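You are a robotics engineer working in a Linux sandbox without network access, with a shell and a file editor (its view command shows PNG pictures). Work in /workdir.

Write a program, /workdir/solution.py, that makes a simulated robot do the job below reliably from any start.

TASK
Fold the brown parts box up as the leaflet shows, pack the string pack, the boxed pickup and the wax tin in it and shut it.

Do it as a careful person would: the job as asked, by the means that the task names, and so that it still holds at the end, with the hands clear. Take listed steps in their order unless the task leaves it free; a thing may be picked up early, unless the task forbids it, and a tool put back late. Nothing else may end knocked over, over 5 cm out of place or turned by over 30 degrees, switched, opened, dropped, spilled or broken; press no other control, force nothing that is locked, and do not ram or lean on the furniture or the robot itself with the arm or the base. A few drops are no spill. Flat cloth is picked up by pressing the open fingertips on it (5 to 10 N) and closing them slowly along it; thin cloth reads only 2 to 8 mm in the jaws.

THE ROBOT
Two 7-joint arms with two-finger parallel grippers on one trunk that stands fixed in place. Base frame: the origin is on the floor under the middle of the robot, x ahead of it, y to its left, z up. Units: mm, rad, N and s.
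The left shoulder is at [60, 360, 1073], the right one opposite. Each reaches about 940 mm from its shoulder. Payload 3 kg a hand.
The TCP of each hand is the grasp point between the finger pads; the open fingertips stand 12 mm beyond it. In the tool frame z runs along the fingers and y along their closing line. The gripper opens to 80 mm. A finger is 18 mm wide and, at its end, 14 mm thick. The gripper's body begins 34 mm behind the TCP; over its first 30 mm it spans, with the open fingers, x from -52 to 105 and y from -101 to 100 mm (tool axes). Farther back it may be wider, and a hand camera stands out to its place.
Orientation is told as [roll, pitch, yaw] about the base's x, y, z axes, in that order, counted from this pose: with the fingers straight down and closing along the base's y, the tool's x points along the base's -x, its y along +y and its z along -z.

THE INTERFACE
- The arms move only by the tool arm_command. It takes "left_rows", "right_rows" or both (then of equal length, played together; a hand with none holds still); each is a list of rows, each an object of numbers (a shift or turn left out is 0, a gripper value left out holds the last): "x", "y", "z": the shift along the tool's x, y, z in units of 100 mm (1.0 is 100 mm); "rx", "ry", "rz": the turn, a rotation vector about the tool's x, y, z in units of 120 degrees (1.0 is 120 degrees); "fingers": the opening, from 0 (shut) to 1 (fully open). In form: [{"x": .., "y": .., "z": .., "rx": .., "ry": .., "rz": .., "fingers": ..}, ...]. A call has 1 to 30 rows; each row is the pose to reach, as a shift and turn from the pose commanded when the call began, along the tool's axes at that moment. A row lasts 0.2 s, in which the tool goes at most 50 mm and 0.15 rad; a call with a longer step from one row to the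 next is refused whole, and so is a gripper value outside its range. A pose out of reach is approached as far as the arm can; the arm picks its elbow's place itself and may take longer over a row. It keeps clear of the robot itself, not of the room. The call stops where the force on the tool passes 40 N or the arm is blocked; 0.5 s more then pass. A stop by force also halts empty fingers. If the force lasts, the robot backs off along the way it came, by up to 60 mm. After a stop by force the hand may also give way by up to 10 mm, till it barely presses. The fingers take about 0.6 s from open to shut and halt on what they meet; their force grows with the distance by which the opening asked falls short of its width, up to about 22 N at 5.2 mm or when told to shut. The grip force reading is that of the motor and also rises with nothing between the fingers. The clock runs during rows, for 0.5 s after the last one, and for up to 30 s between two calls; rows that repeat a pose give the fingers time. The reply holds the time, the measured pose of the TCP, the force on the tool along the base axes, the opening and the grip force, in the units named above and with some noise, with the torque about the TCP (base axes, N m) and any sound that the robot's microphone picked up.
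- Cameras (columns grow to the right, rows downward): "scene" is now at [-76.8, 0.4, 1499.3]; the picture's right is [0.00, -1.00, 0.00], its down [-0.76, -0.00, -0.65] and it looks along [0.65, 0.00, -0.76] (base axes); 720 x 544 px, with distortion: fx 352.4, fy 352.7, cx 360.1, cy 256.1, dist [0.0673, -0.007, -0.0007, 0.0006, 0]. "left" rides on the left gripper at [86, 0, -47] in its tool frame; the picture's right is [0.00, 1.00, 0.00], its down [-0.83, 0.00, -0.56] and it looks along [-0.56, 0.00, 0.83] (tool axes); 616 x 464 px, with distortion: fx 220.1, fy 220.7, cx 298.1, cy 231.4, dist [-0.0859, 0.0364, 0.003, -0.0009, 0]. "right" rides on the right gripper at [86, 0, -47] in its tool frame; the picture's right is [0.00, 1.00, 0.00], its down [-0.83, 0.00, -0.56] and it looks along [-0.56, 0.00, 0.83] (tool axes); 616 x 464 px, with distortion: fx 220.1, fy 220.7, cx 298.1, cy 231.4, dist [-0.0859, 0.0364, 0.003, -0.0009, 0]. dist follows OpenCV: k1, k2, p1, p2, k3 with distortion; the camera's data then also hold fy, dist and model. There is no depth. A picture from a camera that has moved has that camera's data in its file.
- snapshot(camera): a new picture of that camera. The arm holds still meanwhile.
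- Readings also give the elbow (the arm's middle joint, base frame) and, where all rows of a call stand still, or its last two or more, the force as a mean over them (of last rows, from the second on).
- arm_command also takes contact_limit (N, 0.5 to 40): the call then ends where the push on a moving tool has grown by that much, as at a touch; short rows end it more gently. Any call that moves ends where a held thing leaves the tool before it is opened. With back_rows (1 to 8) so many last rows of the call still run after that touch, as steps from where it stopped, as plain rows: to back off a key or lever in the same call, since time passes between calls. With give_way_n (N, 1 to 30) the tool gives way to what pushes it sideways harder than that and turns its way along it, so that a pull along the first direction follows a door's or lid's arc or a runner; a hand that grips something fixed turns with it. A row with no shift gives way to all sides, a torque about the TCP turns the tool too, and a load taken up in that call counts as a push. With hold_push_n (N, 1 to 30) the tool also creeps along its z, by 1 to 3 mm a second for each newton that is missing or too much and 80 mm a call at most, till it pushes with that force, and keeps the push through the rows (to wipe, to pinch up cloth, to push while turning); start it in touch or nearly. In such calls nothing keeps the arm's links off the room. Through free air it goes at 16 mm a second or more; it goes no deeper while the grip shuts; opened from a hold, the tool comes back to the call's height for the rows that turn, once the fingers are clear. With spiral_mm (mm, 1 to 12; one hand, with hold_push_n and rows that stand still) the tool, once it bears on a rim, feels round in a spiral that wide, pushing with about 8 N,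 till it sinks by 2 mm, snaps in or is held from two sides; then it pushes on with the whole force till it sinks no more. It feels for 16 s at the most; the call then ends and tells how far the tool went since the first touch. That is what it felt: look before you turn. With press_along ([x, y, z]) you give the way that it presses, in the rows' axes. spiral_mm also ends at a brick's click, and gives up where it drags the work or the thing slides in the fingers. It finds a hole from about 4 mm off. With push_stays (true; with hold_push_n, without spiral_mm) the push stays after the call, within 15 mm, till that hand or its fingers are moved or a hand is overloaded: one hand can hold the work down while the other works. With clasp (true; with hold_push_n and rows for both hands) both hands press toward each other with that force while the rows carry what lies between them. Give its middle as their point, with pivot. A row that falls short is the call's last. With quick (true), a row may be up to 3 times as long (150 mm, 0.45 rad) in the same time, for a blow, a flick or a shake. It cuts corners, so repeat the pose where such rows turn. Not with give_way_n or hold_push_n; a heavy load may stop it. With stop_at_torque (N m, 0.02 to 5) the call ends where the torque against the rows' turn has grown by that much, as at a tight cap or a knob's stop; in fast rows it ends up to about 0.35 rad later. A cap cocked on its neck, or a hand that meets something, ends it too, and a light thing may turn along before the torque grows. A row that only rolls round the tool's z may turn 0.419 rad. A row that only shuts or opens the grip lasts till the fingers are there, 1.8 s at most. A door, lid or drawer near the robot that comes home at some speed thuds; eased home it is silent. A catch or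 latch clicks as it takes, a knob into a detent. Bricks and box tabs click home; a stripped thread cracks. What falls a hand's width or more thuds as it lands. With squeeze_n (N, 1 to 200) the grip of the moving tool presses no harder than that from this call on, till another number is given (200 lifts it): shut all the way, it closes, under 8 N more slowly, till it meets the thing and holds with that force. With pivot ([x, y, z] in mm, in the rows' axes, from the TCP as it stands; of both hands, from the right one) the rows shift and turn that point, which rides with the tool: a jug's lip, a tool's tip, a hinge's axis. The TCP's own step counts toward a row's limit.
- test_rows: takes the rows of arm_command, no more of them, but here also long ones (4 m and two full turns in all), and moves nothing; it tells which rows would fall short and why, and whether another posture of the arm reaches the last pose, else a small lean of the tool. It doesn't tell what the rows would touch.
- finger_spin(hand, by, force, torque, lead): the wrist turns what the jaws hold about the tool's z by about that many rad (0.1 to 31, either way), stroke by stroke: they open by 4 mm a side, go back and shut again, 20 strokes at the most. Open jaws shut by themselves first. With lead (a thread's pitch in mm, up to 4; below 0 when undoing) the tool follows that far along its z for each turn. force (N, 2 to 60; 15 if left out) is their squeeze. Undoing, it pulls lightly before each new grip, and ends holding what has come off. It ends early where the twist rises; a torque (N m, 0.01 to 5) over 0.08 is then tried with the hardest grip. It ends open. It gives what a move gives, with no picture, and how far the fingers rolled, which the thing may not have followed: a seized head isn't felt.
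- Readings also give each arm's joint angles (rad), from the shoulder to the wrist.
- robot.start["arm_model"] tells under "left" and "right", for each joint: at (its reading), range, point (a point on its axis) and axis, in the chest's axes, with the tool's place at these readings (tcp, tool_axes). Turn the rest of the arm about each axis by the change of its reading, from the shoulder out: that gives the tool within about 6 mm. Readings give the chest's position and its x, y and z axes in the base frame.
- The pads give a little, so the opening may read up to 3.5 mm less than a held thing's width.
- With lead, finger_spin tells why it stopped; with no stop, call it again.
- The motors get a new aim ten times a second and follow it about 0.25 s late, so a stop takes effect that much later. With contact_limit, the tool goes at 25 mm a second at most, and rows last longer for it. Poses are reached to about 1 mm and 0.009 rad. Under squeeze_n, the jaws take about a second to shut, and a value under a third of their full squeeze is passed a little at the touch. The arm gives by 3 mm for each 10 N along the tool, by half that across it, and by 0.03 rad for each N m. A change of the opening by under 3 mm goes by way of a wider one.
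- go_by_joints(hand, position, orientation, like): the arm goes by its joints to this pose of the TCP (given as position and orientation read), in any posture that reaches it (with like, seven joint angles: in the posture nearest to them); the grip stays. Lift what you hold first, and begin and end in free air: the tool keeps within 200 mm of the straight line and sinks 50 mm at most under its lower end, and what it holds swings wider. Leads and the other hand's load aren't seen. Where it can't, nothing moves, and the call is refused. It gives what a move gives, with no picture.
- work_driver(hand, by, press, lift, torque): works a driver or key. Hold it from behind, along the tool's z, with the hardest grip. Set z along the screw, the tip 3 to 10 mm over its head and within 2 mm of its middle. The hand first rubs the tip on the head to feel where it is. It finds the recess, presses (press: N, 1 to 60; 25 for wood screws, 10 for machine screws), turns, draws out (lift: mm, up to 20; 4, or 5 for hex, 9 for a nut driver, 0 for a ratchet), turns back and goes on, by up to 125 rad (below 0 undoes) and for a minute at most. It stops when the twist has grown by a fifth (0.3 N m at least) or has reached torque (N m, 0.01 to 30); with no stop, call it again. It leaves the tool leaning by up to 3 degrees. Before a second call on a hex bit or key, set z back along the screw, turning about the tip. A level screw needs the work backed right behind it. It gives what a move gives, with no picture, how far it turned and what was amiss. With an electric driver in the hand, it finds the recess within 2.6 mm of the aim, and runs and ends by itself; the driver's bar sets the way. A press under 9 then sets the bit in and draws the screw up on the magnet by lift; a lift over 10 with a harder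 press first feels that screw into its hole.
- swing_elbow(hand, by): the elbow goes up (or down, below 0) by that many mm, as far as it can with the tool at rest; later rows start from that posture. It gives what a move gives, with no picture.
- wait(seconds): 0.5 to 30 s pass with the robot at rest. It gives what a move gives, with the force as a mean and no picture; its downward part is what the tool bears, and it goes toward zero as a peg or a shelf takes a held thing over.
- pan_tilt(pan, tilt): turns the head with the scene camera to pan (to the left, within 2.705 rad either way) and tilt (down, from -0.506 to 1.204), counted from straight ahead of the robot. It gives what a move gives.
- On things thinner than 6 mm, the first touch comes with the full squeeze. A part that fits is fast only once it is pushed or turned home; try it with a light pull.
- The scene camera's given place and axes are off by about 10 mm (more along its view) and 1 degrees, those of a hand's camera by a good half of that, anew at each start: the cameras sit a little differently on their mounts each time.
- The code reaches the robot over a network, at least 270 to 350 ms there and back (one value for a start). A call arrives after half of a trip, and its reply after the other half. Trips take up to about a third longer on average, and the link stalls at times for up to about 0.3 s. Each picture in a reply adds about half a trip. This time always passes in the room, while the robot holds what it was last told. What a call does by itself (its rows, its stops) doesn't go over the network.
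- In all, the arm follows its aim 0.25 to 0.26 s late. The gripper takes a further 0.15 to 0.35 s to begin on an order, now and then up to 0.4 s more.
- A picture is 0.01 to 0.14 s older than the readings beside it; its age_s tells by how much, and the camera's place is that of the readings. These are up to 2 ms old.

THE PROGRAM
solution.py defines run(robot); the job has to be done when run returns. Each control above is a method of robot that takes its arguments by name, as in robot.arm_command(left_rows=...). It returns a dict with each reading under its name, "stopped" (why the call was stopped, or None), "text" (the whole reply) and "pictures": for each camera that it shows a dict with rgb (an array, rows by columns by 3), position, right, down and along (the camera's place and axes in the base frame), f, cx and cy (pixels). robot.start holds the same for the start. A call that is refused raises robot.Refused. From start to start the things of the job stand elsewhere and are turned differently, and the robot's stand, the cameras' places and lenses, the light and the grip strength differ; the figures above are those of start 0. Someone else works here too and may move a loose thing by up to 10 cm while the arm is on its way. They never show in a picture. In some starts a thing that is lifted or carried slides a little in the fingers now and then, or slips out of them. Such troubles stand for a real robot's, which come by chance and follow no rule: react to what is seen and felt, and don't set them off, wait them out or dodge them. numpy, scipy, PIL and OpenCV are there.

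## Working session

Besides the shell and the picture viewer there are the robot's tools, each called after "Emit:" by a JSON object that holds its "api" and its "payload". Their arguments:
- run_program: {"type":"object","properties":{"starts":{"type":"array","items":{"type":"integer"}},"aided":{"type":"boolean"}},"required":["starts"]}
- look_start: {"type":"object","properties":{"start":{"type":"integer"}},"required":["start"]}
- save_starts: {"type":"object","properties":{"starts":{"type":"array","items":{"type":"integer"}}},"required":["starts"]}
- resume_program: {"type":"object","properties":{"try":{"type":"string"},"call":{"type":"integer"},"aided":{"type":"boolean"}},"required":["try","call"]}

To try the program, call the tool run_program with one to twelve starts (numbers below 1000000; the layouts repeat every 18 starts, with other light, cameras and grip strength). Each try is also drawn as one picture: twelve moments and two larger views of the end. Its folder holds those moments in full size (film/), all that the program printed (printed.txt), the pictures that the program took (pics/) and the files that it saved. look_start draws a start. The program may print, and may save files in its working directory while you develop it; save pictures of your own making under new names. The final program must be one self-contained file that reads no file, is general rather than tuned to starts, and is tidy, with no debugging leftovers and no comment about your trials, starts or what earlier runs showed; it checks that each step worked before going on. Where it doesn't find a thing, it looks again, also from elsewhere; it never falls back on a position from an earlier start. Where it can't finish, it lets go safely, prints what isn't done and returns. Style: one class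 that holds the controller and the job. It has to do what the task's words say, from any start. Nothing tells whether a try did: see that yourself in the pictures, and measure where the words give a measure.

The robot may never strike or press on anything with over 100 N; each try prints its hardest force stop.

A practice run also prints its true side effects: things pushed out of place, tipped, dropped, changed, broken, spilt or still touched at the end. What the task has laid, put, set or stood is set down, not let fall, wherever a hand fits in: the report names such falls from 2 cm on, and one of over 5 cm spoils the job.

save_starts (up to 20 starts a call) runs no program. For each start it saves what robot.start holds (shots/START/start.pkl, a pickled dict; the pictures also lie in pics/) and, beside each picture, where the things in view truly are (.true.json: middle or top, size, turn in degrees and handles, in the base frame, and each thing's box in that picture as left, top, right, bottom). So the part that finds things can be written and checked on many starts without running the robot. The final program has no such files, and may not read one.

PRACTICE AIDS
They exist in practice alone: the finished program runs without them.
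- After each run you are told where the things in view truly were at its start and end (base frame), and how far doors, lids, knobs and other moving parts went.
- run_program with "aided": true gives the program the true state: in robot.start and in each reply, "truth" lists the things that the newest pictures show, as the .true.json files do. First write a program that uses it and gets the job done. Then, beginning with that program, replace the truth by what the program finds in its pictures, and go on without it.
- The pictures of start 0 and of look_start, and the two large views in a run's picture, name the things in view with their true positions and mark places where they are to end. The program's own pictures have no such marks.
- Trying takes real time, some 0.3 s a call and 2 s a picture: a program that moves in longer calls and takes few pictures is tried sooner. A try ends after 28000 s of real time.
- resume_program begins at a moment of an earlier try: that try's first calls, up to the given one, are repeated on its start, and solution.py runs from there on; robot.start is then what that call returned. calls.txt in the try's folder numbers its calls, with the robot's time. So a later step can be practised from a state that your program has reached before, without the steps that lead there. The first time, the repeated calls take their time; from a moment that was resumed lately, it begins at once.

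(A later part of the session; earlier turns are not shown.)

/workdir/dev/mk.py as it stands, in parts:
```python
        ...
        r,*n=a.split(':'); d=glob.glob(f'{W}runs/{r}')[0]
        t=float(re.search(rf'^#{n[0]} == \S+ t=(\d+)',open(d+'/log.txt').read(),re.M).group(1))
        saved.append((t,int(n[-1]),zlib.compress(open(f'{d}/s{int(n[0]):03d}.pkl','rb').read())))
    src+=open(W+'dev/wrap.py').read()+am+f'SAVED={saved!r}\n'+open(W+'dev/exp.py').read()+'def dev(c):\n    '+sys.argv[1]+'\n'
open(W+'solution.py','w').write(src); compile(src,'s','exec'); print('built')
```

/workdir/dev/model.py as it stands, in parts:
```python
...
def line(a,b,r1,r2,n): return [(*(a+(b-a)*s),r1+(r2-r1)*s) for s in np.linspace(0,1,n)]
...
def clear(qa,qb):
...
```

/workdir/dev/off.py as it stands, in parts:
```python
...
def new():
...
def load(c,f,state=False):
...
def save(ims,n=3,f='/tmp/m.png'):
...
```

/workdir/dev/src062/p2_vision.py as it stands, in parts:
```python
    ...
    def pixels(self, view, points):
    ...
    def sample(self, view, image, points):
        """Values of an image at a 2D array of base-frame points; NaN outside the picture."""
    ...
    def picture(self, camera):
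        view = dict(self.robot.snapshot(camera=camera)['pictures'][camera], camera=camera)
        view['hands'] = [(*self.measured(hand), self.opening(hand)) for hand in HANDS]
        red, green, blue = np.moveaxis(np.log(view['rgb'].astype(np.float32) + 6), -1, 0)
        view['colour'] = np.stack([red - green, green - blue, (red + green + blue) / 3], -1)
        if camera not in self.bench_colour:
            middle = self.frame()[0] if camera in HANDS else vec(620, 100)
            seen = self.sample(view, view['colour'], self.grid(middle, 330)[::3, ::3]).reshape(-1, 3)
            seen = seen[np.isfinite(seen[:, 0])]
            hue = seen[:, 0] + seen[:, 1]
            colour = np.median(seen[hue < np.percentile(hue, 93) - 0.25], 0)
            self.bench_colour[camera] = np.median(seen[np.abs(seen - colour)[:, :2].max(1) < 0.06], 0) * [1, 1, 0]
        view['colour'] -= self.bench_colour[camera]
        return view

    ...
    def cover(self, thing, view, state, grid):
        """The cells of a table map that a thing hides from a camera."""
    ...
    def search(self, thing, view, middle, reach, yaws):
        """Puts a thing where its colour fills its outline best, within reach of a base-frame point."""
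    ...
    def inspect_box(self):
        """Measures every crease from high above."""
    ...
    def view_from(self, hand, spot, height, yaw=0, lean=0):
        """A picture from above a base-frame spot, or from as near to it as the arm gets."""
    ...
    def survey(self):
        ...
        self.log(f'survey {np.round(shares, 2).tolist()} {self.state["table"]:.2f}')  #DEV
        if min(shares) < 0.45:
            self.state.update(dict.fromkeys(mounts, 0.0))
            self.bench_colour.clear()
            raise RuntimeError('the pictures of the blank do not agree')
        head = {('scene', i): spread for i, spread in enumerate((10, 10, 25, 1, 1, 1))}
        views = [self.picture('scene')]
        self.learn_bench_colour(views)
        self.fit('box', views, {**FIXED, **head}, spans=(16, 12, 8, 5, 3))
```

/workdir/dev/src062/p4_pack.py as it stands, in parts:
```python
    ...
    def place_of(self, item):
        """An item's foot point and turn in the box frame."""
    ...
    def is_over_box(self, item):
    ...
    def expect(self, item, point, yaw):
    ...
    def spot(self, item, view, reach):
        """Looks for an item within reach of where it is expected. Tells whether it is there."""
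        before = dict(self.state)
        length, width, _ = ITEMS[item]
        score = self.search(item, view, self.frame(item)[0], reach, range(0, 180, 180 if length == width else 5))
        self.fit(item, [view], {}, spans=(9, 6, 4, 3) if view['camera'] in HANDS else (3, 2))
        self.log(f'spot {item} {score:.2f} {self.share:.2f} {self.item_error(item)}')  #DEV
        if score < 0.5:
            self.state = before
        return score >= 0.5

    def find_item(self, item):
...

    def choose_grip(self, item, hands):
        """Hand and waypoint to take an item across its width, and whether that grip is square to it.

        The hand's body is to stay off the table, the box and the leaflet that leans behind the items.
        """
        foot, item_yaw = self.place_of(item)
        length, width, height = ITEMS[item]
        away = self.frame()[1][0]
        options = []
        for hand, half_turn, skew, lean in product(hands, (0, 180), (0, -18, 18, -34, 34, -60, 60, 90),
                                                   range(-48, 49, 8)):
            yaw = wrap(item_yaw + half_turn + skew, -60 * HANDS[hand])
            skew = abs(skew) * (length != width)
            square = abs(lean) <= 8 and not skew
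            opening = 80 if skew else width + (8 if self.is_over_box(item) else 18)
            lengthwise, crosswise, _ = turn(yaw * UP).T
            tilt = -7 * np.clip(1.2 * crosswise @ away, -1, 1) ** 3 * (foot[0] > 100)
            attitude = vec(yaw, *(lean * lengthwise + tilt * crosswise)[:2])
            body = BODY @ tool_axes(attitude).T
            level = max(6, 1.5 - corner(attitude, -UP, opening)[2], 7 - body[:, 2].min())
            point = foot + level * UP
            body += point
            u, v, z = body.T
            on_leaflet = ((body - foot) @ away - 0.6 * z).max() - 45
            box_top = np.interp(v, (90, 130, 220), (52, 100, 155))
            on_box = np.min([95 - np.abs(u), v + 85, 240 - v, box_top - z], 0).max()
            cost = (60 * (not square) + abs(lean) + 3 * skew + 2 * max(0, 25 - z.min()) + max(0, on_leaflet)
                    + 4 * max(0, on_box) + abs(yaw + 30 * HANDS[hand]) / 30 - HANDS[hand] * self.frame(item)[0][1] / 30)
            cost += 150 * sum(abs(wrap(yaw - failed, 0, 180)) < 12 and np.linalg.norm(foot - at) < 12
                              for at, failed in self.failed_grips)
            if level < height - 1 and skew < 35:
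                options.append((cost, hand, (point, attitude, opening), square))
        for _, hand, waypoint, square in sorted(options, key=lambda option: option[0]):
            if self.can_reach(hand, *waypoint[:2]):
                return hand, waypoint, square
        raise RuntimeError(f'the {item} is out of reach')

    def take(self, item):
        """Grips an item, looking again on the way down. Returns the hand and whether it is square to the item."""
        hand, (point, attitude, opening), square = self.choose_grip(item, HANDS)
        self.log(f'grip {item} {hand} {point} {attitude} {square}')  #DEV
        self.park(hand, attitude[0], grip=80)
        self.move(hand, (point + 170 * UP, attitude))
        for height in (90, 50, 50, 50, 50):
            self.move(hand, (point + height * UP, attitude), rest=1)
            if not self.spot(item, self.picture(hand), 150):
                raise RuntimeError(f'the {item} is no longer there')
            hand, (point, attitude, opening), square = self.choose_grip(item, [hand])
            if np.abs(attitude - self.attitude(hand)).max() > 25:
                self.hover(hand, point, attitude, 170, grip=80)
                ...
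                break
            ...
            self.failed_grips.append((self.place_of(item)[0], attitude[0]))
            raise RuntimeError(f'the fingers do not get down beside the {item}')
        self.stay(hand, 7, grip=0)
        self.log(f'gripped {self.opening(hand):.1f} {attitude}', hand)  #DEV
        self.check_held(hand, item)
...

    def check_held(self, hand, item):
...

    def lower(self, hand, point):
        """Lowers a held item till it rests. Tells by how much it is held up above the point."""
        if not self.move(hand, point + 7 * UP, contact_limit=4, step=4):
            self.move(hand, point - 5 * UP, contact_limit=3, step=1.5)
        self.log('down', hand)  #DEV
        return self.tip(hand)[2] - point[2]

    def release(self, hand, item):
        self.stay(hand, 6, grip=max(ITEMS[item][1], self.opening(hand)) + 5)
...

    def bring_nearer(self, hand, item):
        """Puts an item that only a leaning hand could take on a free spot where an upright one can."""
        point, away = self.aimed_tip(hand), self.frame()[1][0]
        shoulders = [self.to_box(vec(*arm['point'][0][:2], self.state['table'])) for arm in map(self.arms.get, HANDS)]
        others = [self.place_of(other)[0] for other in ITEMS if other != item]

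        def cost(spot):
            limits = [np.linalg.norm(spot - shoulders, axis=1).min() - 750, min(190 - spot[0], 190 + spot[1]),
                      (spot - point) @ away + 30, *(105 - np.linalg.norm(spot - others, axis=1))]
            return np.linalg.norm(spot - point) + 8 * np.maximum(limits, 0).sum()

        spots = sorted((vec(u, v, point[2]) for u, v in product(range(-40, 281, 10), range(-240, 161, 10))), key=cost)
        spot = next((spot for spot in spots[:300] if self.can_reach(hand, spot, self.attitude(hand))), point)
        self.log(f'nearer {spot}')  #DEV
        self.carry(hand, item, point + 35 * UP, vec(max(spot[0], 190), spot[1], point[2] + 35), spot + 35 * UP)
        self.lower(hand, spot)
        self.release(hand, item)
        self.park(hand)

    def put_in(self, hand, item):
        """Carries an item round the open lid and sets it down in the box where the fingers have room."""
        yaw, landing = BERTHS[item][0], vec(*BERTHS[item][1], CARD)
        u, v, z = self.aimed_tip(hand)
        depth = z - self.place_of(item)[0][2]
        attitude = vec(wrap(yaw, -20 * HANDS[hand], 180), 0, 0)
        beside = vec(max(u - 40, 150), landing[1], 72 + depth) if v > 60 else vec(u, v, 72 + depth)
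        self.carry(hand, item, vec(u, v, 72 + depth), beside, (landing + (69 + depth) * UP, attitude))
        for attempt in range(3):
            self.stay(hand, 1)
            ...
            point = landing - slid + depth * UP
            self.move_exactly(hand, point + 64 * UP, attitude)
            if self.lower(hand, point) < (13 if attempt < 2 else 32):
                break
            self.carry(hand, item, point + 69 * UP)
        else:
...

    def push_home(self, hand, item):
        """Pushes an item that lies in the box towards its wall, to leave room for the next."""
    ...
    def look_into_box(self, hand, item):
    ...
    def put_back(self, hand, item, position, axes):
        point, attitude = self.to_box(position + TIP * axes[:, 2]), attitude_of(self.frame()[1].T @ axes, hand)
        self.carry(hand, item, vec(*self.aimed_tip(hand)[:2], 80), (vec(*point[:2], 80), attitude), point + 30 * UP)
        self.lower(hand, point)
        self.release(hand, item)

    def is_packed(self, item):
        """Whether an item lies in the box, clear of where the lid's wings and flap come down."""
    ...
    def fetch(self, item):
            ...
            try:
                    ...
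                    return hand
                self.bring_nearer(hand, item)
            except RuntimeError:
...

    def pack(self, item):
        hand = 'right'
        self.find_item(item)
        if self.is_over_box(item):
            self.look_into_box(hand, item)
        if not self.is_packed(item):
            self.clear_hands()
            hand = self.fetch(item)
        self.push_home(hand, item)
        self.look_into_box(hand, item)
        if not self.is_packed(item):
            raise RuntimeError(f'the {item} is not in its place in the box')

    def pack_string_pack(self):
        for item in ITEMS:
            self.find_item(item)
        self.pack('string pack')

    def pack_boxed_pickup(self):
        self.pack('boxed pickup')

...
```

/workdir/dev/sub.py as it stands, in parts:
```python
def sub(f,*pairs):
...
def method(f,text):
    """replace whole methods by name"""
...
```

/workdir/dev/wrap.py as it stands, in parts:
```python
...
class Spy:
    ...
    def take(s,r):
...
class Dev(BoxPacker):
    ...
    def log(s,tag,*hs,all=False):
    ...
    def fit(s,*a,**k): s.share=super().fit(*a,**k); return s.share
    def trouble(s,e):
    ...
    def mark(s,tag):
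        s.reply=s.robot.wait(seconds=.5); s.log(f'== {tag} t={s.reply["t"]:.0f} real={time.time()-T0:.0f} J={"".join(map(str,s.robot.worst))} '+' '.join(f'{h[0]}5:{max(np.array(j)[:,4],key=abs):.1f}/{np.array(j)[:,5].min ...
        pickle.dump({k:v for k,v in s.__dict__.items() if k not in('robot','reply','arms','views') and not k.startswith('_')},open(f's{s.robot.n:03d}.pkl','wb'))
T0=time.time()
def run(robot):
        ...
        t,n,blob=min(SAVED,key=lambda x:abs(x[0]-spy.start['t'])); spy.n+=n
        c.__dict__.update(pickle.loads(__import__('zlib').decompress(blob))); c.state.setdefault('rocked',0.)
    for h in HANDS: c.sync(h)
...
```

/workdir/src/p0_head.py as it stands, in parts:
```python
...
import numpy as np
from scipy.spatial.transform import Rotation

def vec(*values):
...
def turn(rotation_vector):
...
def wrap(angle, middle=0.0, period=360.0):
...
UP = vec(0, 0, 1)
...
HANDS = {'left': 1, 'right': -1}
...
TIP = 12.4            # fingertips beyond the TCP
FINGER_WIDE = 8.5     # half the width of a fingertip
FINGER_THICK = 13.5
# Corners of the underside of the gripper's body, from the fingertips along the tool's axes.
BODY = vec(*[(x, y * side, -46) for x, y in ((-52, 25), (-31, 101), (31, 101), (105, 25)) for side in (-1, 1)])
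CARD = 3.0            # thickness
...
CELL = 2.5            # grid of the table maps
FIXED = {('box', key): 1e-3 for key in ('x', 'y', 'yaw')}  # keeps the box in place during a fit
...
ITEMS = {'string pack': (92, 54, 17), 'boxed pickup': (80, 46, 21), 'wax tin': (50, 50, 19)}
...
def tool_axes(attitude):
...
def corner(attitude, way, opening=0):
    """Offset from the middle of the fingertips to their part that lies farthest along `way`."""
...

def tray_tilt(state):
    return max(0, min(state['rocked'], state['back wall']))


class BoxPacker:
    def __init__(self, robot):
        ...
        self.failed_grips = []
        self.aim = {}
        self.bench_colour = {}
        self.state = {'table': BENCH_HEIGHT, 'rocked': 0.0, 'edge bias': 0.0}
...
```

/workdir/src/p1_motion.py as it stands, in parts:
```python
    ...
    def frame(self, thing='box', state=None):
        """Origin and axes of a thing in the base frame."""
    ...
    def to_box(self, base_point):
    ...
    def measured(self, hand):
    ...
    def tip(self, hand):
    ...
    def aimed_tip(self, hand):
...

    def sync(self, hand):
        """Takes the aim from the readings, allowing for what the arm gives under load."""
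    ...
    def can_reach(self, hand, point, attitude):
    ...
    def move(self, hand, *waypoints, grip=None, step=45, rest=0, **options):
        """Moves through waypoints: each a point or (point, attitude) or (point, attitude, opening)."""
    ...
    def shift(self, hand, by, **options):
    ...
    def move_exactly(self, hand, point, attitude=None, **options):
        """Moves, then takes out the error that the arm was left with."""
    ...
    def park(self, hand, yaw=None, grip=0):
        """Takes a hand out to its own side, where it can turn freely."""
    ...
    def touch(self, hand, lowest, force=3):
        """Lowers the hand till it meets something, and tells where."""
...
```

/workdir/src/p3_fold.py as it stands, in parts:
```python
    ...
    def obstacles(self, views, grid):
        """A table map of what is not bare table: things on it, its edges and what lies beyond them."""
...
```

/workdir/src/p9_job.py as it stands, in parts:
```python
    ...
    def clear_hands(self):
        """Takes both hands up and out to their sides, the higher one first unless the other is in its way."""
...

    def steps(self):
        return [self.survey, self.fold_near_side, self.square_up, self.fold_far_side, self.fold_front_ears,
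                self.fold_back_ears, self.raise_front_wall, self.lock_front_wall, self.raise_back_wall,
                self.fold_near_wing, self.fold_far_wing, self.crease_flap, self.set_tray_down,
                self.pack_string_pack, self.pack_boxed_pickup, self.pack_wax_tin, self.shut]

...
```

```bash
cd /workdir; cat > /tmp/e.py <<'E'
from sub import *
sub('p0','''def tray_tilt(state):''','''def intrusion(points, position, axes, opening):
    """How deep the worst of some base-frame points lies in a hand's body or fingers; below 0 if all are clear."""
    x, y, z = ((points - position) @ axes).T
    y, back = np.abs(y), TIP - z
    parts = ((32 - np.abs(x), 101 - y, back - PALM), (x + 52, 105 - x, 28 - y, back - PALM),
             (FINGER_WIDE - np.abs(x), y - opening / 2, opening / 2 + FINGER_THICK + back / 4 - y, back))
    return max(np.min(part, 0).max() for part in parts)


def tray_tilt(state):''',
'''FINGER_THICK = 13.5
''','''FINGER_THICK = 13.5
PALM = 46.0           # underside of the gripper's body behind the fingertips
''','y * side, -46)','y * side, -PALM)',
'''        self.aim = {}
''','''        self.overview = None
        self.aim = {}
''')
sub('p1','''    def sync(self, hand):''','''    def hand_poses(self):
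        return [(*self.measured(hand), self.opening(hand)) for hand in HANDS]

    def sync(self, hand):''')
sub('p2',"[(*self.measured(hand), self.opening(hand)) for hand in HANDS]","self.hand_poses()")
method('p4','''
    def find_items(self, view, items):
        """Searches the whole table in a picture. Returns the items that were found."""
        found = []
        for item in items:
            before = dict(self.state)
            self.expect(item, self.to_box(vec(650, 30, self.state['table'])), 0)
            if self.spot(item, view, 400):
                found.append(item)
            else:
                self.state = before
        return found

    def look_over_table(self):
        self.overview = self.picture('scene')
        return self.find_items(self.overview, ITEMS)

    def find_item(self, item):
        """Looks with the head first, then with each hand from high above."""
        if item in self.look_over_table():
            return
        for hand, side in HANDS.items():
            view = self.view_from(hand, vec(620, 130 * side), 330, lean=15)
            self.park(hand)
            if self.find_items(view, [item]):
                return
        raise RuntimeError(f'the {item} is not in sight')

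    def points_on(self, *things):
        """Base-frame points spread over the upper faces of things."""
        solids = [solid for thing in things for solid in self.solids(thing, self.state)]
        ends = vec(*[pair for solid in solids for pair in combinations(solid[1::2 if len(solid) < 20 else 4], 2)])
        return np.linspace(ends[:, 0], ends[:, 1], 15).reshape(-1, 3)

    def surroundings(self, item):
        return self.points_on('box', *(other for other in ITEMS if other != item))
'''.replace('def find_items(self, view, items)','def find_item(self, view, items)',1))
sub('p4','def find_item(self, view, items)','def find_items(self, view, items)')
method('p4','''
    def choose_grip(self, item, hands):
        """Hand and waypoint to take an item across its width, and whether that grip is square to it.

        The hand is to stay off the table, the box, the other items and the leaflet that leans behind them.
        """
        foot, item_yaw = self.place_of(item)
        length, width, height = ITEMS[item]
        away, around = self.frame()[1][0], self.surroundings(item)
        around = around[np.argsort(np.linalg.norm(around - self.frame(item)[0], axis=1))[:1200]]
        options = []
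        for hand, half_turn, skew, lean, tilt in product(
                hands, (0, 180), range(-80, 81, 20) if length == width else (0, -18, 18, -34, 34),
                range(-48, 49, 8), (0, -7, 7)):
            yaw = wrap(item_yaw + half_turn + skew, -60 * HANDS[hand])
            skew = abs(skew) * (length != width)
            lengthwise, crosswise, _ = turn(yaw * UP).T
            attitude = vec(yaw, *(lean * lengthwise + tilt * crosswise)[:2])
            body = BODY @ tool_axes(attitude).T
            widest = 80 if skew else width + 18
            level = max(6, 1.5 - corner(attitude, -UP, widest)[2], 7 - body[:, 2].min())
            on_leaflet = (body @ away - 0.6 * (body[:, 2] + level)).max() - 45
            cost = (abs(lean) + 0.7 * abs(tilt) + 3 * skew + max(0, 19 - body[:, 2].min()) + max(0, on_leaflet)
                    + abs(yaw + 30 * HANDS[hand]) / 30 - HANDS[hand] * self.frame(item)[0][1] / 30)
            cost += 150 * sum(abs(wrap(yaw - failed, 0, 180)) < 12 and np.linalg.norm(foot - at) < 12
                              for at, failed in self.failed_grips)
            grips = []
            for offset, rise, narrowing in product((0,) if length == width else (0, -20, 20), (0, 3), (0, 9)):
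                point, opening = foot + offset * lengthwise + (level + rise) * UP, widest - narrowing * (not skew)
                depth = max(0, intrusion(around, *self.pose(point, attitude), opening) + 2.5)
                square = abs(lean) <= 8 and not skew and not offset
                extra = 60 * (not square) + abs(offset) + 2 * rise + narrowing + 40 * min(depth, 6) + 3 * depth
                if level + rise < height - 1:
                    grips.append((cost + extra, hand, (point, attitude, opening), square))
                if not depth:
                    break
            options += sorted(grips, key=lambda option: option[0])[:1]
        for _, hand, waypoint, square in sorted(options, key=lambda option: option[0]):
            if self.can_reach(hand, *waypoint[:2]):
                return hand, waypoint, square
        raise RuntimeError(f'the {item} is out of reach')
''')
sub('p4','''            raise RuntimeError(f'the fingers do not get down beside the {item}')
''','''            self.shift(hand, 1.5 * UP)
            square = False
''')
method('p4','''
    def carry(self, hand, item, depth, *waypoints):
        """Carries an item that hangs `depth` below the fingertips, no higher than things under the way ask for."""
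        origin, axes = self.frame()
        around = (self.surroundings(item) - origin) @ axes
        path = [np.r_[self.aimed_tip(hand), self.attitude(hand)]]
        for point, attitude in waypoints:
            count = 2 + int(np.linalg.norm(point[:2] - path[-1][:2]) / 20)
            path += list(np.linspace(path[-1], np.r_[point, attitude], count)[1:])
        heights = []
        for pose in path:
            distance = np.linalg.norm(around[:, :2] - pose[:2], axis=1)
            underside = (BODY @ tool_axes(pose[3:]).T)[:, 2].min()
            heights.append(12 + max(around[distance < 62, 2].max(initial=15) + depth,
                                    around[distance < 112, 2].max(initial=0) - underside))
        self.move(hand, *[(vec(*pose[:2], max(heights[max(i - 1, 0):i + 2])), pose[3:])
                          for i, pose in enumerate(path)], step=25)
        self.log(f'carried {np.round(heights).astype(int).tolist()}', hand)  #DEV
        self.check_held(hand, item)
''')
method('p4','''
    def lower(self, hand, point):
        """Lowers a held item till it rests. Tells by how much it is held up above the point."""
        if not self.move(hand, point + 7 * UP, contact_limit=4, step=4):
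            self.move(hand, point * (1, 1, 0), contact_limit=3, step=1.5)
        self.log('down', hand)  #DEV
        return self.tip(hand)[2] - point[2]
''')
method('p4','''
    def bring_nearer(self, hand, item):
        """Puts a held item on bare table, clear of the box, where an upright hand can take it."""
        point, attitude = self.aimed_tip(hand), self.attitude(hand)
        grid = self.grid(self.frame()[0], 450)
        own = cv2.dilate(self.cover(item, self.overview, self.overview['state'], grid), np.ones((13, 13), np.uint8))
        crowding = cv2.GaussianBlur(self.obstacles([self.overview], grid) * (1 - own), (0, 0), 45 / CELL)
        spots, crowding = grid[40:-40:4, 40:-40:4].reshape(-1, 3), crowding[40:-40:4, 40:-40:4].ravel()

        def distance(points):
            return cKDTree(np.array(points)[:, :2]).query(spots[:, :2])[0]

        origin, axes = self.frame()
        limits = (distance([self.arms[side]['point'][0] for side in HANDS]) - 750,
                  105 - distance(self.points_on('box')), 75 - distance(self.surroundings(item)),
                  -(spots - origin) @ axes[:, 0])
        cost = distance([self.aim[hand][0]]) + 8 * np.maximum(limits, 0).sum(0) + 3000 * crowding
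        spots = (self.to_box(spot) + point[2] * UP for spot in spots[np.argsort(cost)[:300]])
        spot = next((spot for spot in spots if self.can_reach(hand, spot, attitude)), point)
        self.log(f'aside {point} {spot}')  #DEV
        self.carry(hand, item, point[2], (vec(max(spot[0], 190), *spot[1:]), attitude), (spot, attitude))
        self.lower(hand, spot)
        self.release(hand, item)
        self.park(hand)
''')
sub('p4','def bring_nearer','def set_aside','self.bring_nearer','self.set_aside',
'''        self.overview = self.picture('scene')
        return self.find_items(self.overview, ITEMS)
''','''        self.overview = self.picture('scene')
        found = self.find_items(self.overview, ITEMS)
        self.overview['state'] = dict(self.state)
        return found
''',
'''        beside = vec(max(u - 40, 150), landing[1], 72 + depth) if v > 60 else vec(u, v, 72 + depth)
        self.carry(hand, item, vec(u, v, 72 + depth), beside, (landing + (69 + depth) * UP, attitude))
''','''        beside = vec(max(u - 40, 170), landing[1], 0) if v > 60 else vec(u, v, 0)
        self.carry(hand, item, depth, (beside, self.attitude(hand)), (landing, attitude))
''',
'''            self.move_exactly(hand, point + 64 * UP, attitude)''','''            self.move_exactly(hand, point + 58 * UP, attitude)''',
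'''            self.carry(hand, item, point + 69 * UP)''','''            self.carry(hand, item, depth)''',
'''        self.carry(hand, item, vec(*self.aimed_tip(hand)[:2], 80), (vec(*point[:2], 80), attitude), point + 30 * UP)
''','''        self.carry(hand, item, point[2], (point, attitude))
''',
'''        for item in ITEMS:
            self.find_item(item)
        self.pack('string pack')''','''        self.pack('string pack')''')
method('p4','''
    def fetch(self, item, into_box):
        """Takes an item into the box if wanted and if the grip is square, else aside. Tells the hand and which."""
        hand, square = self.take(item)
        source = self.aim[hand]
        try:
            (self.put_in if into_box and square else self.set_aside)(hand, item)
        except RuntimeError:
            if self.reply[hand + '_gripper_force'] > 4 and self.opening(hand) > 30:
                self.put_back(hand, item, *source)
            raise
        return hand, into_box and square

    def make_room(self, hand_poses):
        """Sets aside any item that lay in the way of the hands when they were held up."""
        for item in self.look_over_table():
            if max(intrusion(self.points_on(item), *pose) for pose in hand_poses) > -8:
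                self.fetch(item, into_box=False)
''')
method('p4','''
    def pack(self, item):
        hand = 'right'
        for _ in range(3):
            self.find_item(item)
            if self.is_over_box(item):
                self.look_into_box(hand, item)
            if self.is_packed(item):
                break
            self.clear_hands()
            hand, inside = self.fetch(item, into_box=True)
            if inside:
                break
        else:
            raise RuntimeError(f'the {item} cannot be gripped squarely')
        self.push_home(hand, item)
        self.look_into_box(hand, item)
        if not self.is_packed(item):
            raise RuntimeError(f'the {item} is not in its place in the box')
''')
sub('p0','from scipy.spatial.transform','from scipy.spatial import cKDTree\nfrom scipy.spatial.transform')
method('p9','''
    def attempt(self, step, tries=6):
        """Does a step; after a trouble it lets go, looks how things stand now and tries again."""
        held_up_at = []
        for number in range(tries):
            try:
                if number:
                    self.clear_hands()
                    if step != self.survey:
                        self.inspect_box()
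                    if step in self.folding_steps():
                        self.make_room(held_up_at)
                step()
                self.clear_hands()
                self.mark(step.__name__)  #DEV
                return True
            except (RuntimeError, self.robot.Refused) as trouble:
                self.trouble(trouble)  #DEV
                held_up_at = self.hand_poses()
                print(f'{step.__name__.replace("_", " ")}: {trouble}')
        return False
''')
method('p9','''
    def steps(self):
        return [self.survey, *self.folding_steps(), self.pack_string_pack, self.pack_boxed_pickup,
                self.pack_wax_tin, self.shut]
''')
sub('p9','    def steps(self):','''    def folding_steps(self):
        return [self.fold_near_side, self.square_up, self.fold_far_side, self.fold_front_ears, self.fold_back_ears,
                self.raise_front_wall, self.lock_front_wall, self.raise_back_wall, self.fold_near_wing,
                self.fold_far_wing, self.crease_flap, self.set_tray_down]

    def steps(self):''')
E
dev/py /tmp/e.py; dev/mk.py "go(c)"
cat > /tmp/a.py <<'E'
from off import *
import re,time
ims=[]
for d in sorted(glob.glob(W+'runs/061_*')):
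    n0=int(re.search(r'^#(\d+) == set_tray_down',open(d+'/log.txt').read(),re.M).group(1))
    f=[f for f in sorted(glob.glob(d+'/v*.pkl')) if int(f[-7:-4])>n0][0]
    c=new(); v=load(c,f,True); c.share=0; c.item_error=lambda i:''
    t=time.time(); found=c.look_over_table(); o=f'{d[-2:]} {len(found)} t{time.time()-t:.1f} '
    grid=c.grid(c.frame()[0],450); busy=c.obstacles([c.overview],grid)
    im=np.nan_to_num(c.sample(v,v['rgb'],grid)).astype(np.uint8); im[busy>0,0]=255
    for k,item in enumerate(ITEMS):
        t=time.time(); hand,(p,a,op),sq=c.choose_grip(item,HANDS); dt=time.time()-t
        o+=f'| {hand[0]} {p.round()} {a.round()} {op} {"S" if sq else "-"} {intrusion(c.surroundings(item),*c.pose(p,a),op):.0f} t{dt:.1f}'
        c.aim[hand]=c.pose(p,a); got=[]
        c.carry=lambda h,i,dd,*w: got.append(w[-1][0]); c.lower=c.release=c.park=lambda *a:None
        c.set_aside(hand,item); O,A=c.frame()
        P=lambda q: tuple(((O+A@q-grid[0,0])[:2]/CELL).astype(int).tolist())
        cv2.line(im,P(p),P(got[0]),(255,255,0),1); cv2.circle(im,P(got[0]),18,[(255,128,0),(0,0,0),(0,255,0)][k],2)
    print(re.sub(r'\.(?=[ \]])','',re.sub(' +',' ',o))); ims.append(np.ascontiguousarray(im[::-1,::-1].transpose(1,0,2))[:270])
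save(ims,4)
E
dev/py /tmp/a.py
```

```text
built
42 3 t1.7 | l [191 39 6] [-98 0 -0] 72 S -5 t0.3| r [ 233 -154 7] [78 -7 1] 64 S -56 t0.1| r [ 203 -340 6] [12 0 0] 68 S -33 t0.2
43 3 t1.4 | r [ 183 -205 6] [-17 0 0] 72 S -33 t0.1| l [195 243 7] [-73 -7 -2] 64 S -4 t0.2| r [163 -77 7] [17 2 -7] 68 S -7 t0.4
44 3 t1.5 | l [233 308 6] [8 0 0] 72 S -60 t0.2| l [222 114 6] [16 0 0] 64 S -29 t0.2| l [224 -60 7] [32 -4 6] 68 S -29 t0.3
45 3 t1.4 | l [240 1 6] [-197 -23 7] 72 - -24 t0.4| r [ 226 -123 12] [141 -29 14] 80 - -20 t2.0| r [ 84 -294 6] [13 0 0] 68 S -101 t0.2
46 3 t1.6 | l [227 62 8] [-84 -7 -1] 72 S -33 t0.2| r [214 -73 6] [195 -23 -6] 64 - -38 t0.4| r [ 154 -255 6] [12 0 0] 68 S -39 t0.2
47 3 t1.5 | l [201 110 8] [-86 -7 -0] 72 S -11 t0.2| r [ 228 -111 6] [-36 0 0] 64 S -34 t0.1| r [ 166 -275 6] [9 0 0] 68 S -38 t0.2
48 3 t1.5 | l [229 216 6] [-1 0 0] 72 S -31 t0.2| l [253 73 6] [12 0 0] 64 S -35 t0.1| r [ 201 -133 6] [10 0 0] 68 S -52 t0.2
49 3 t1.2 | l [212 273 8] [39 -4 5] 72 S -31 t0.2| l [220 75 6] [-27 0 0] 64 S -30 t0.2| r [194 -78 6] [9 0 0] 68 S -3 t0.3
50 3 t1.4 | l [235 115 8] [-94 -7 0] 72 S -26 t0.1| l [211 268 6] [10 0 0] 64 S -32 t0.2| l [195 -42 6] [-31 0 0] 68 S -11 t0.3
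51 3 t1.4 | l [275 160 8] [-105 -7 2] 72 S -67 t0.1| l [252 -7 8] [ 45 -11 -1] 64 S -21 t0.2| r [206 -99 6] [13 0 0] 68 S -18 t0.3
52 3 t1.4 | l [177 104 9] [-51 0 0] 72 S -4 t0.4| r [ 89 -187 7] [88 -7 0] 64 S -42 t0.2| r [ 195 -123 6] [188 -16 -2] 68 - -25 t1.8
53 3 t1.6 | l [204 101 8] [-71 -7 -2] 72 S -15 t0.2| l [213 -53 7] [-102 -7 1] 64 S -16 t0.2| r [ 175 -202 6] [7 0 0] 68 S -31 t0.2
```

View /tmp/m.png

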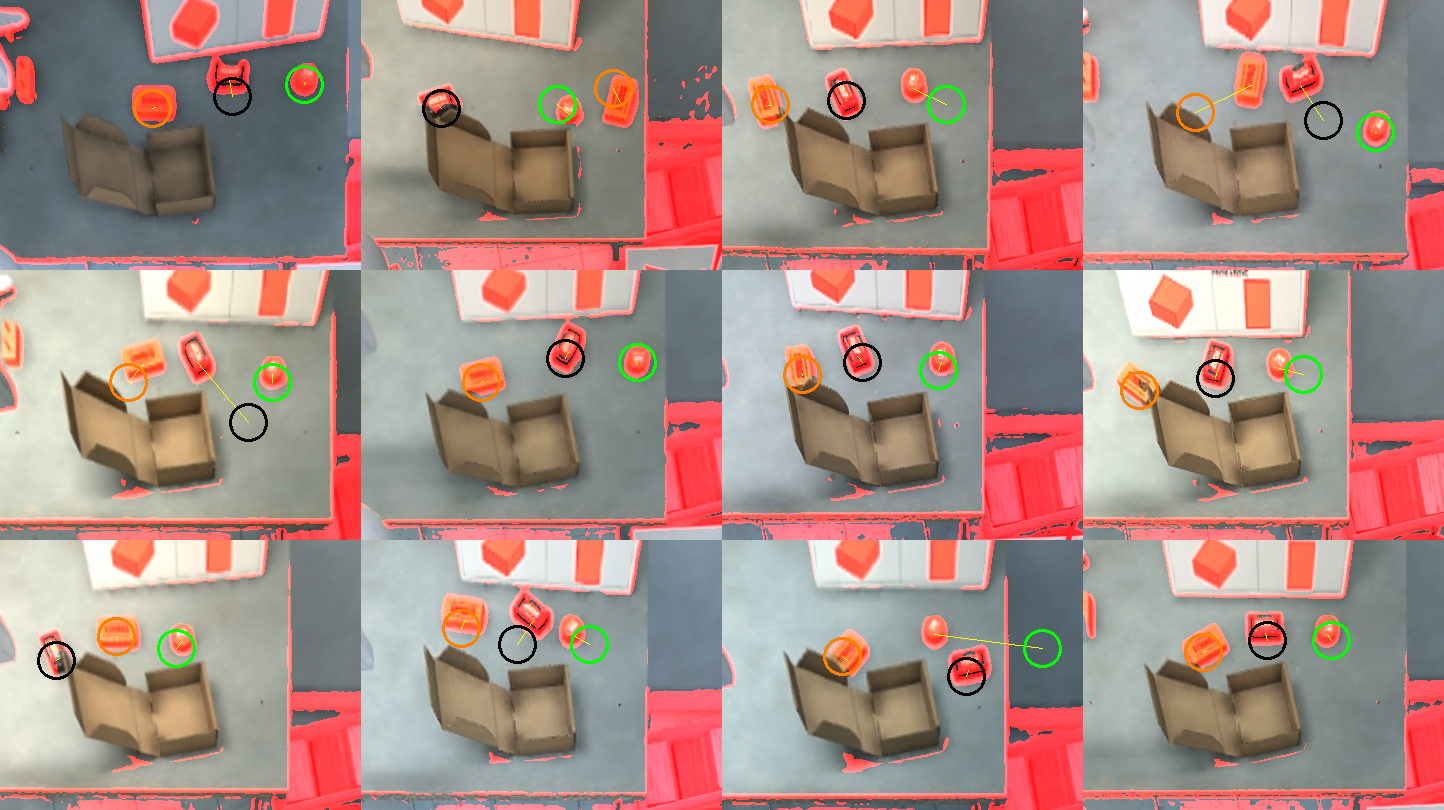

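```bash
cd /workdir; cat > /tmp/e.py <<'E'
from sub import *
sub('p0','import cKDTree','import ConvexHull, cKDTree',"        self.overview = None\n","        self.overview = None\n        self.table_points = []\n")
sub('p4',"""        self.overview['state'] = dict(self.state)
""","""        self.overview['state'] = dict(self.state)
        self.table_points += [self.frame(item)[0] for item in found]
""")
method('p4','''
    def set_aside(self, hand, item):
        """Puts a held item on a free part of the table, clear of the box, where an upright hand can take it."""
        point, attitude = self.aimed_tip(hand), self.attitude(hand)
        origin, axes = self.frame()
        grid = self.grid(origin, 500)
        own = cv2.dilate(self.cover(item, self.overview, self.overview['state'], grid), np.ones((13, 13), np.uint8))
        crowding = cv2.GaussianBlur(self.obstacles([self.overview], grid) * (1 - own), (0, 0), 40 / CELL)
        spots, crowding = grid[::4, ::4].reshape(-1, 3), crowding[::4, ::4].ravel()
        # The table's edges are hard to see, so only what lies between places where things have lain counts as table.
        under_blank = origin + vec((0, -175, 0), (80, -175, 0), (60, 290, 0)) @ axes.T
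        edges = ConvexHull(vec(*self.table_points, *under_blank)[:, :2]).equations
        outside = (spots[:, :2] @ edges[:, :2].T + edges[:, 2]).max(1)

        def distance(points):
            return cKDTree(np.array(points)[:, :2]).query(spots[:, :2])[0]

        limits = (distance([self.arms[side]['point'][0] for side in HANDS]) - 750, 50 * (outside - 15),
                  105 - distance(self.points_on('box')), 2 * (70 - distance(self.surroundings(item))))
        cost = distance([self.aim[hand][0]]) + 8 * np.maximum(limits, 0).sum(0) + 3000 * crowding
        spots = (self.to_box(spot) + point[2] * UP for spot in spots[np.argsort(cost)[:150]])
        spot = next((spot for spot in spots if self.can_reach(hand, spot, attitude)
                     and intrusion(self.surroundings(item), *self.pose(spot, attitude), 60) < 0), point)
        self.log(f'aside {point} {spot}')  #DEV
        self.carry(hand, item, point[2], (vec(np.clip(point[0], spot[0], 170), *spot[1:]), attitude), (spot, attitude))
        self.lower(hand, spot)
        self.release(hand, item)
        self.park(hand)
''')
sub('p4','np.clip(point[0], spot[0], 170)','max(spot[0], min(point[0], 170))',
'''        self.carry(hand, item, point[2], (vec(max(spot[0], min(point[0], 170)), *spot[1:]), attitude), (spot, attitude))
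''','''        beside = vec(max(spot[0], min(point[0], 170)), *spot[1:])
        self.carry(hand, item, point[2], (beside, attitude), (spot, attitude))
''',
'''            self.move(hand, point * (1, 1, 0), contact_limit=3, step=1.5)
''','''            self.touch(hand, -2)
''')
sub('p2','''        self.fit('box', views, {**FIXED, **head}, spans=(16, 12, 8, 5, 3))
''','''        self.fit('box', views, {**FIXED, **head}, spans=(16, 12, 8, 5, 3))
        self.look_over_table()
''')
sub('dev/wrap.py',"c.state.setdefault('rocked',0.)","c.state.setdefault('rocked',0.); c.table_points=list(c.table_points)","'arms','views')","'arms','views','overview')")
E
dev/py /tmp/e.py; sed -i 's/    print(re.sub.*; ims.append/    ims.append/' /tmp/a.py; sed -i "s/^        cv2.line(im/        c.expect(item,vec(0,0,3),0); cv2.line(im/; s/save(ims,4)/save([cv2.resize(i,None,fx=.75,fy=.75,interpolation=cv2.INTER_AREA) for i in ims],4)/" /tmp/a.py; dev/py /tmp/a.py
```

```text
(no output)
```

View /tmp/m.png

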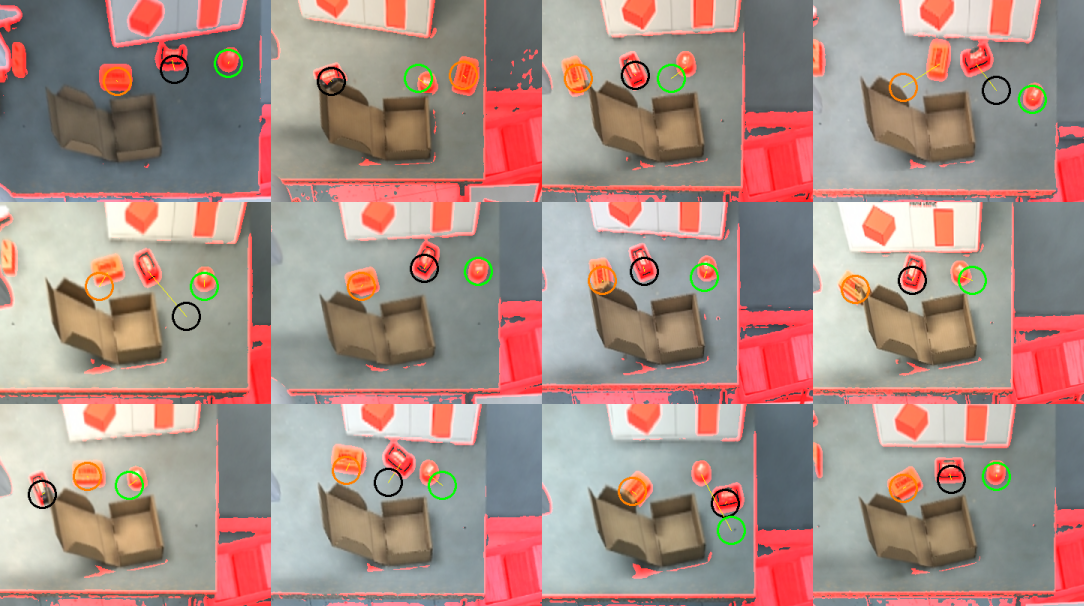

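```bash
cd /workdir; cat > /tmp/e.py <<'E'
from sub import *
sub('p0',"        self.table_points = []\n","        self.table_points = []\n        self.to_pack = list(ITEMS)\n")
sub('p4',"self.find_items(self.overview, ITEMS)","self.find_items(self.overview, self.to_pack)",
"""        hand = 'right'
        for _ in range(3):
""","""        hand = 'right'
        self.to_pack = self.to_pack[self.to_pack.index(item):]
        for _ in range(3):
""")
E
dev/py /tmp/e.py; cat > /tmp/b.py <<'E'
from off import *
import re
for d in sorted(glob.glob(W+'runs/061_*')):
    n0=int(re.search(r'^#(\d+) == set_tray_down',open(d+'/log.txt').read(),re.M).group(1))
    f=[f for f in sorted(glob.glob(d+'/v*.pkl')) if int(f[-7:-4])>n0][0]
    c=new(); v=load(c,f,True); o=d[-2:]
    for item in ITEMS:
        l,w,_=ITEMS[item]; ys=range(0,180,180 if l==w else 5); m=vec(650,30,740)
        s=c.search(item,v,m,400,ys); p=c.pixels(v,c.frame(item)[0][None]+10*UP)[0]
        cv2.circle(v[item],tuple(p.astype(int).tolist()),24,0,-1)
        o+=f' | {s:.2f} false {c.search(item,v,m,400,ys):.2f}'
    print(o)
E
dev/py /tmp/b.py; grep -n 'snapshot' runs/062_start1004/calls.txt | tail -26 | head -8;  grep -n 'snapshot' runs/062_start1006/calls.txt | tail -10
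```

```text
42 | 0.85 false 0.04 | 0.54 false 0.12 | 0.75 false 0.01
43 | 0.85 false 0.03 | 0.54 false 0.30 | 0.79 false 0.07
44 | 0.86 false 0.03 | 0.67 false 0.38 | 0.82 false 0.03
45 | 0.86 false 0.03 | 0.66 false 0.39 | 0.81 false 0.02
46 | 0.74 false 0.04 | 0.61 false 0.39 | 0.77 false 0.06
47 | 0.84 false 0.05 | 0.65 false 0.27 | 0.79 false 0.03
48 | 0.76 false 0.03 | 0.74 false 0.40 | 0.85 false 0.05
49 | 0.71 false 0.04 | 0.66 false 0.41 | 0.85 false 0.05
50 | 0.76 false 0.04 | 0.56 false 0.32 | 0.76 false 0.04
51 | 0.86 false 0.04 | 0.72 false 0.30 | 0.81 false 0.08
52 | 0.75 false 0.04 | 0.78 false 0.39 | 0.78 false 0.04
53 | 0.86 false 0.03 | 0.62 false 0.26 | 0.81 false 0.03
476:476 1019.7 s snapshot
478:478 1021.7 s snapshot
491:491 1050.5 s snapshot
495:495 1056.9 s snapshot
496:496 1058.1 s snapshot
497:497 1059.2 s snapshot
500:500 1064.6 s snapshot
506:506 1077.5 s snapshot
167:167 344.8 s snapshot
176:176 362.1 s snapshot
206:206 434.9 s snapshot
211:211 443.9 s snapshot
245:245 531.6 s snapshot
250:250 540.5 s snapshot
284:284 627.5 s snapshot
289:289 636.3 s snapshot
323:323 723.5 s snapshot
328:328 732.6 s snapshot
```

```bash
cd /workdir; cat > /tmp/e.py <<'E'
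from sub import *
method('p4','''
    def find_item(self, item):
        """Looks with the head first, then with each hand from high above. Tells whether the item was found."""
        if item in self.look_over_table():
            return True
        for hand, side in HANDS.items():
            view = self.view_from(hand, vec(620, 130 * side), 330, lean=15)
            self.park(hand)
            if self.find_items(view, [item]):
                return True
        return False
''')
sub('p4',"""            self.find_item(item)
            if self.is_over""","""            if not self.find_item(item):
                raise RuntimeError(f'the {item} is not in sight')
            if self.is_over""",
"""        for item in self.look_over_table():
            if max(""","""        for item in ITEMS:
            if self.find_item(item) and max(""",
"""        if score < 0.5:
            self.state = before
        return score >= 0.5
""","""        # From afar a glimpse of orange or green is enough, while dark patches are many.
        found = score >= (0.5 if view['camera'] in HANDS or item == 'boxed pickup' else 0.3)
        if not found:
            self.state = before
        return found
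""")
E
dev/py /tmp/e.py; dev/mk.py "go(c)"
```

```text
built
```

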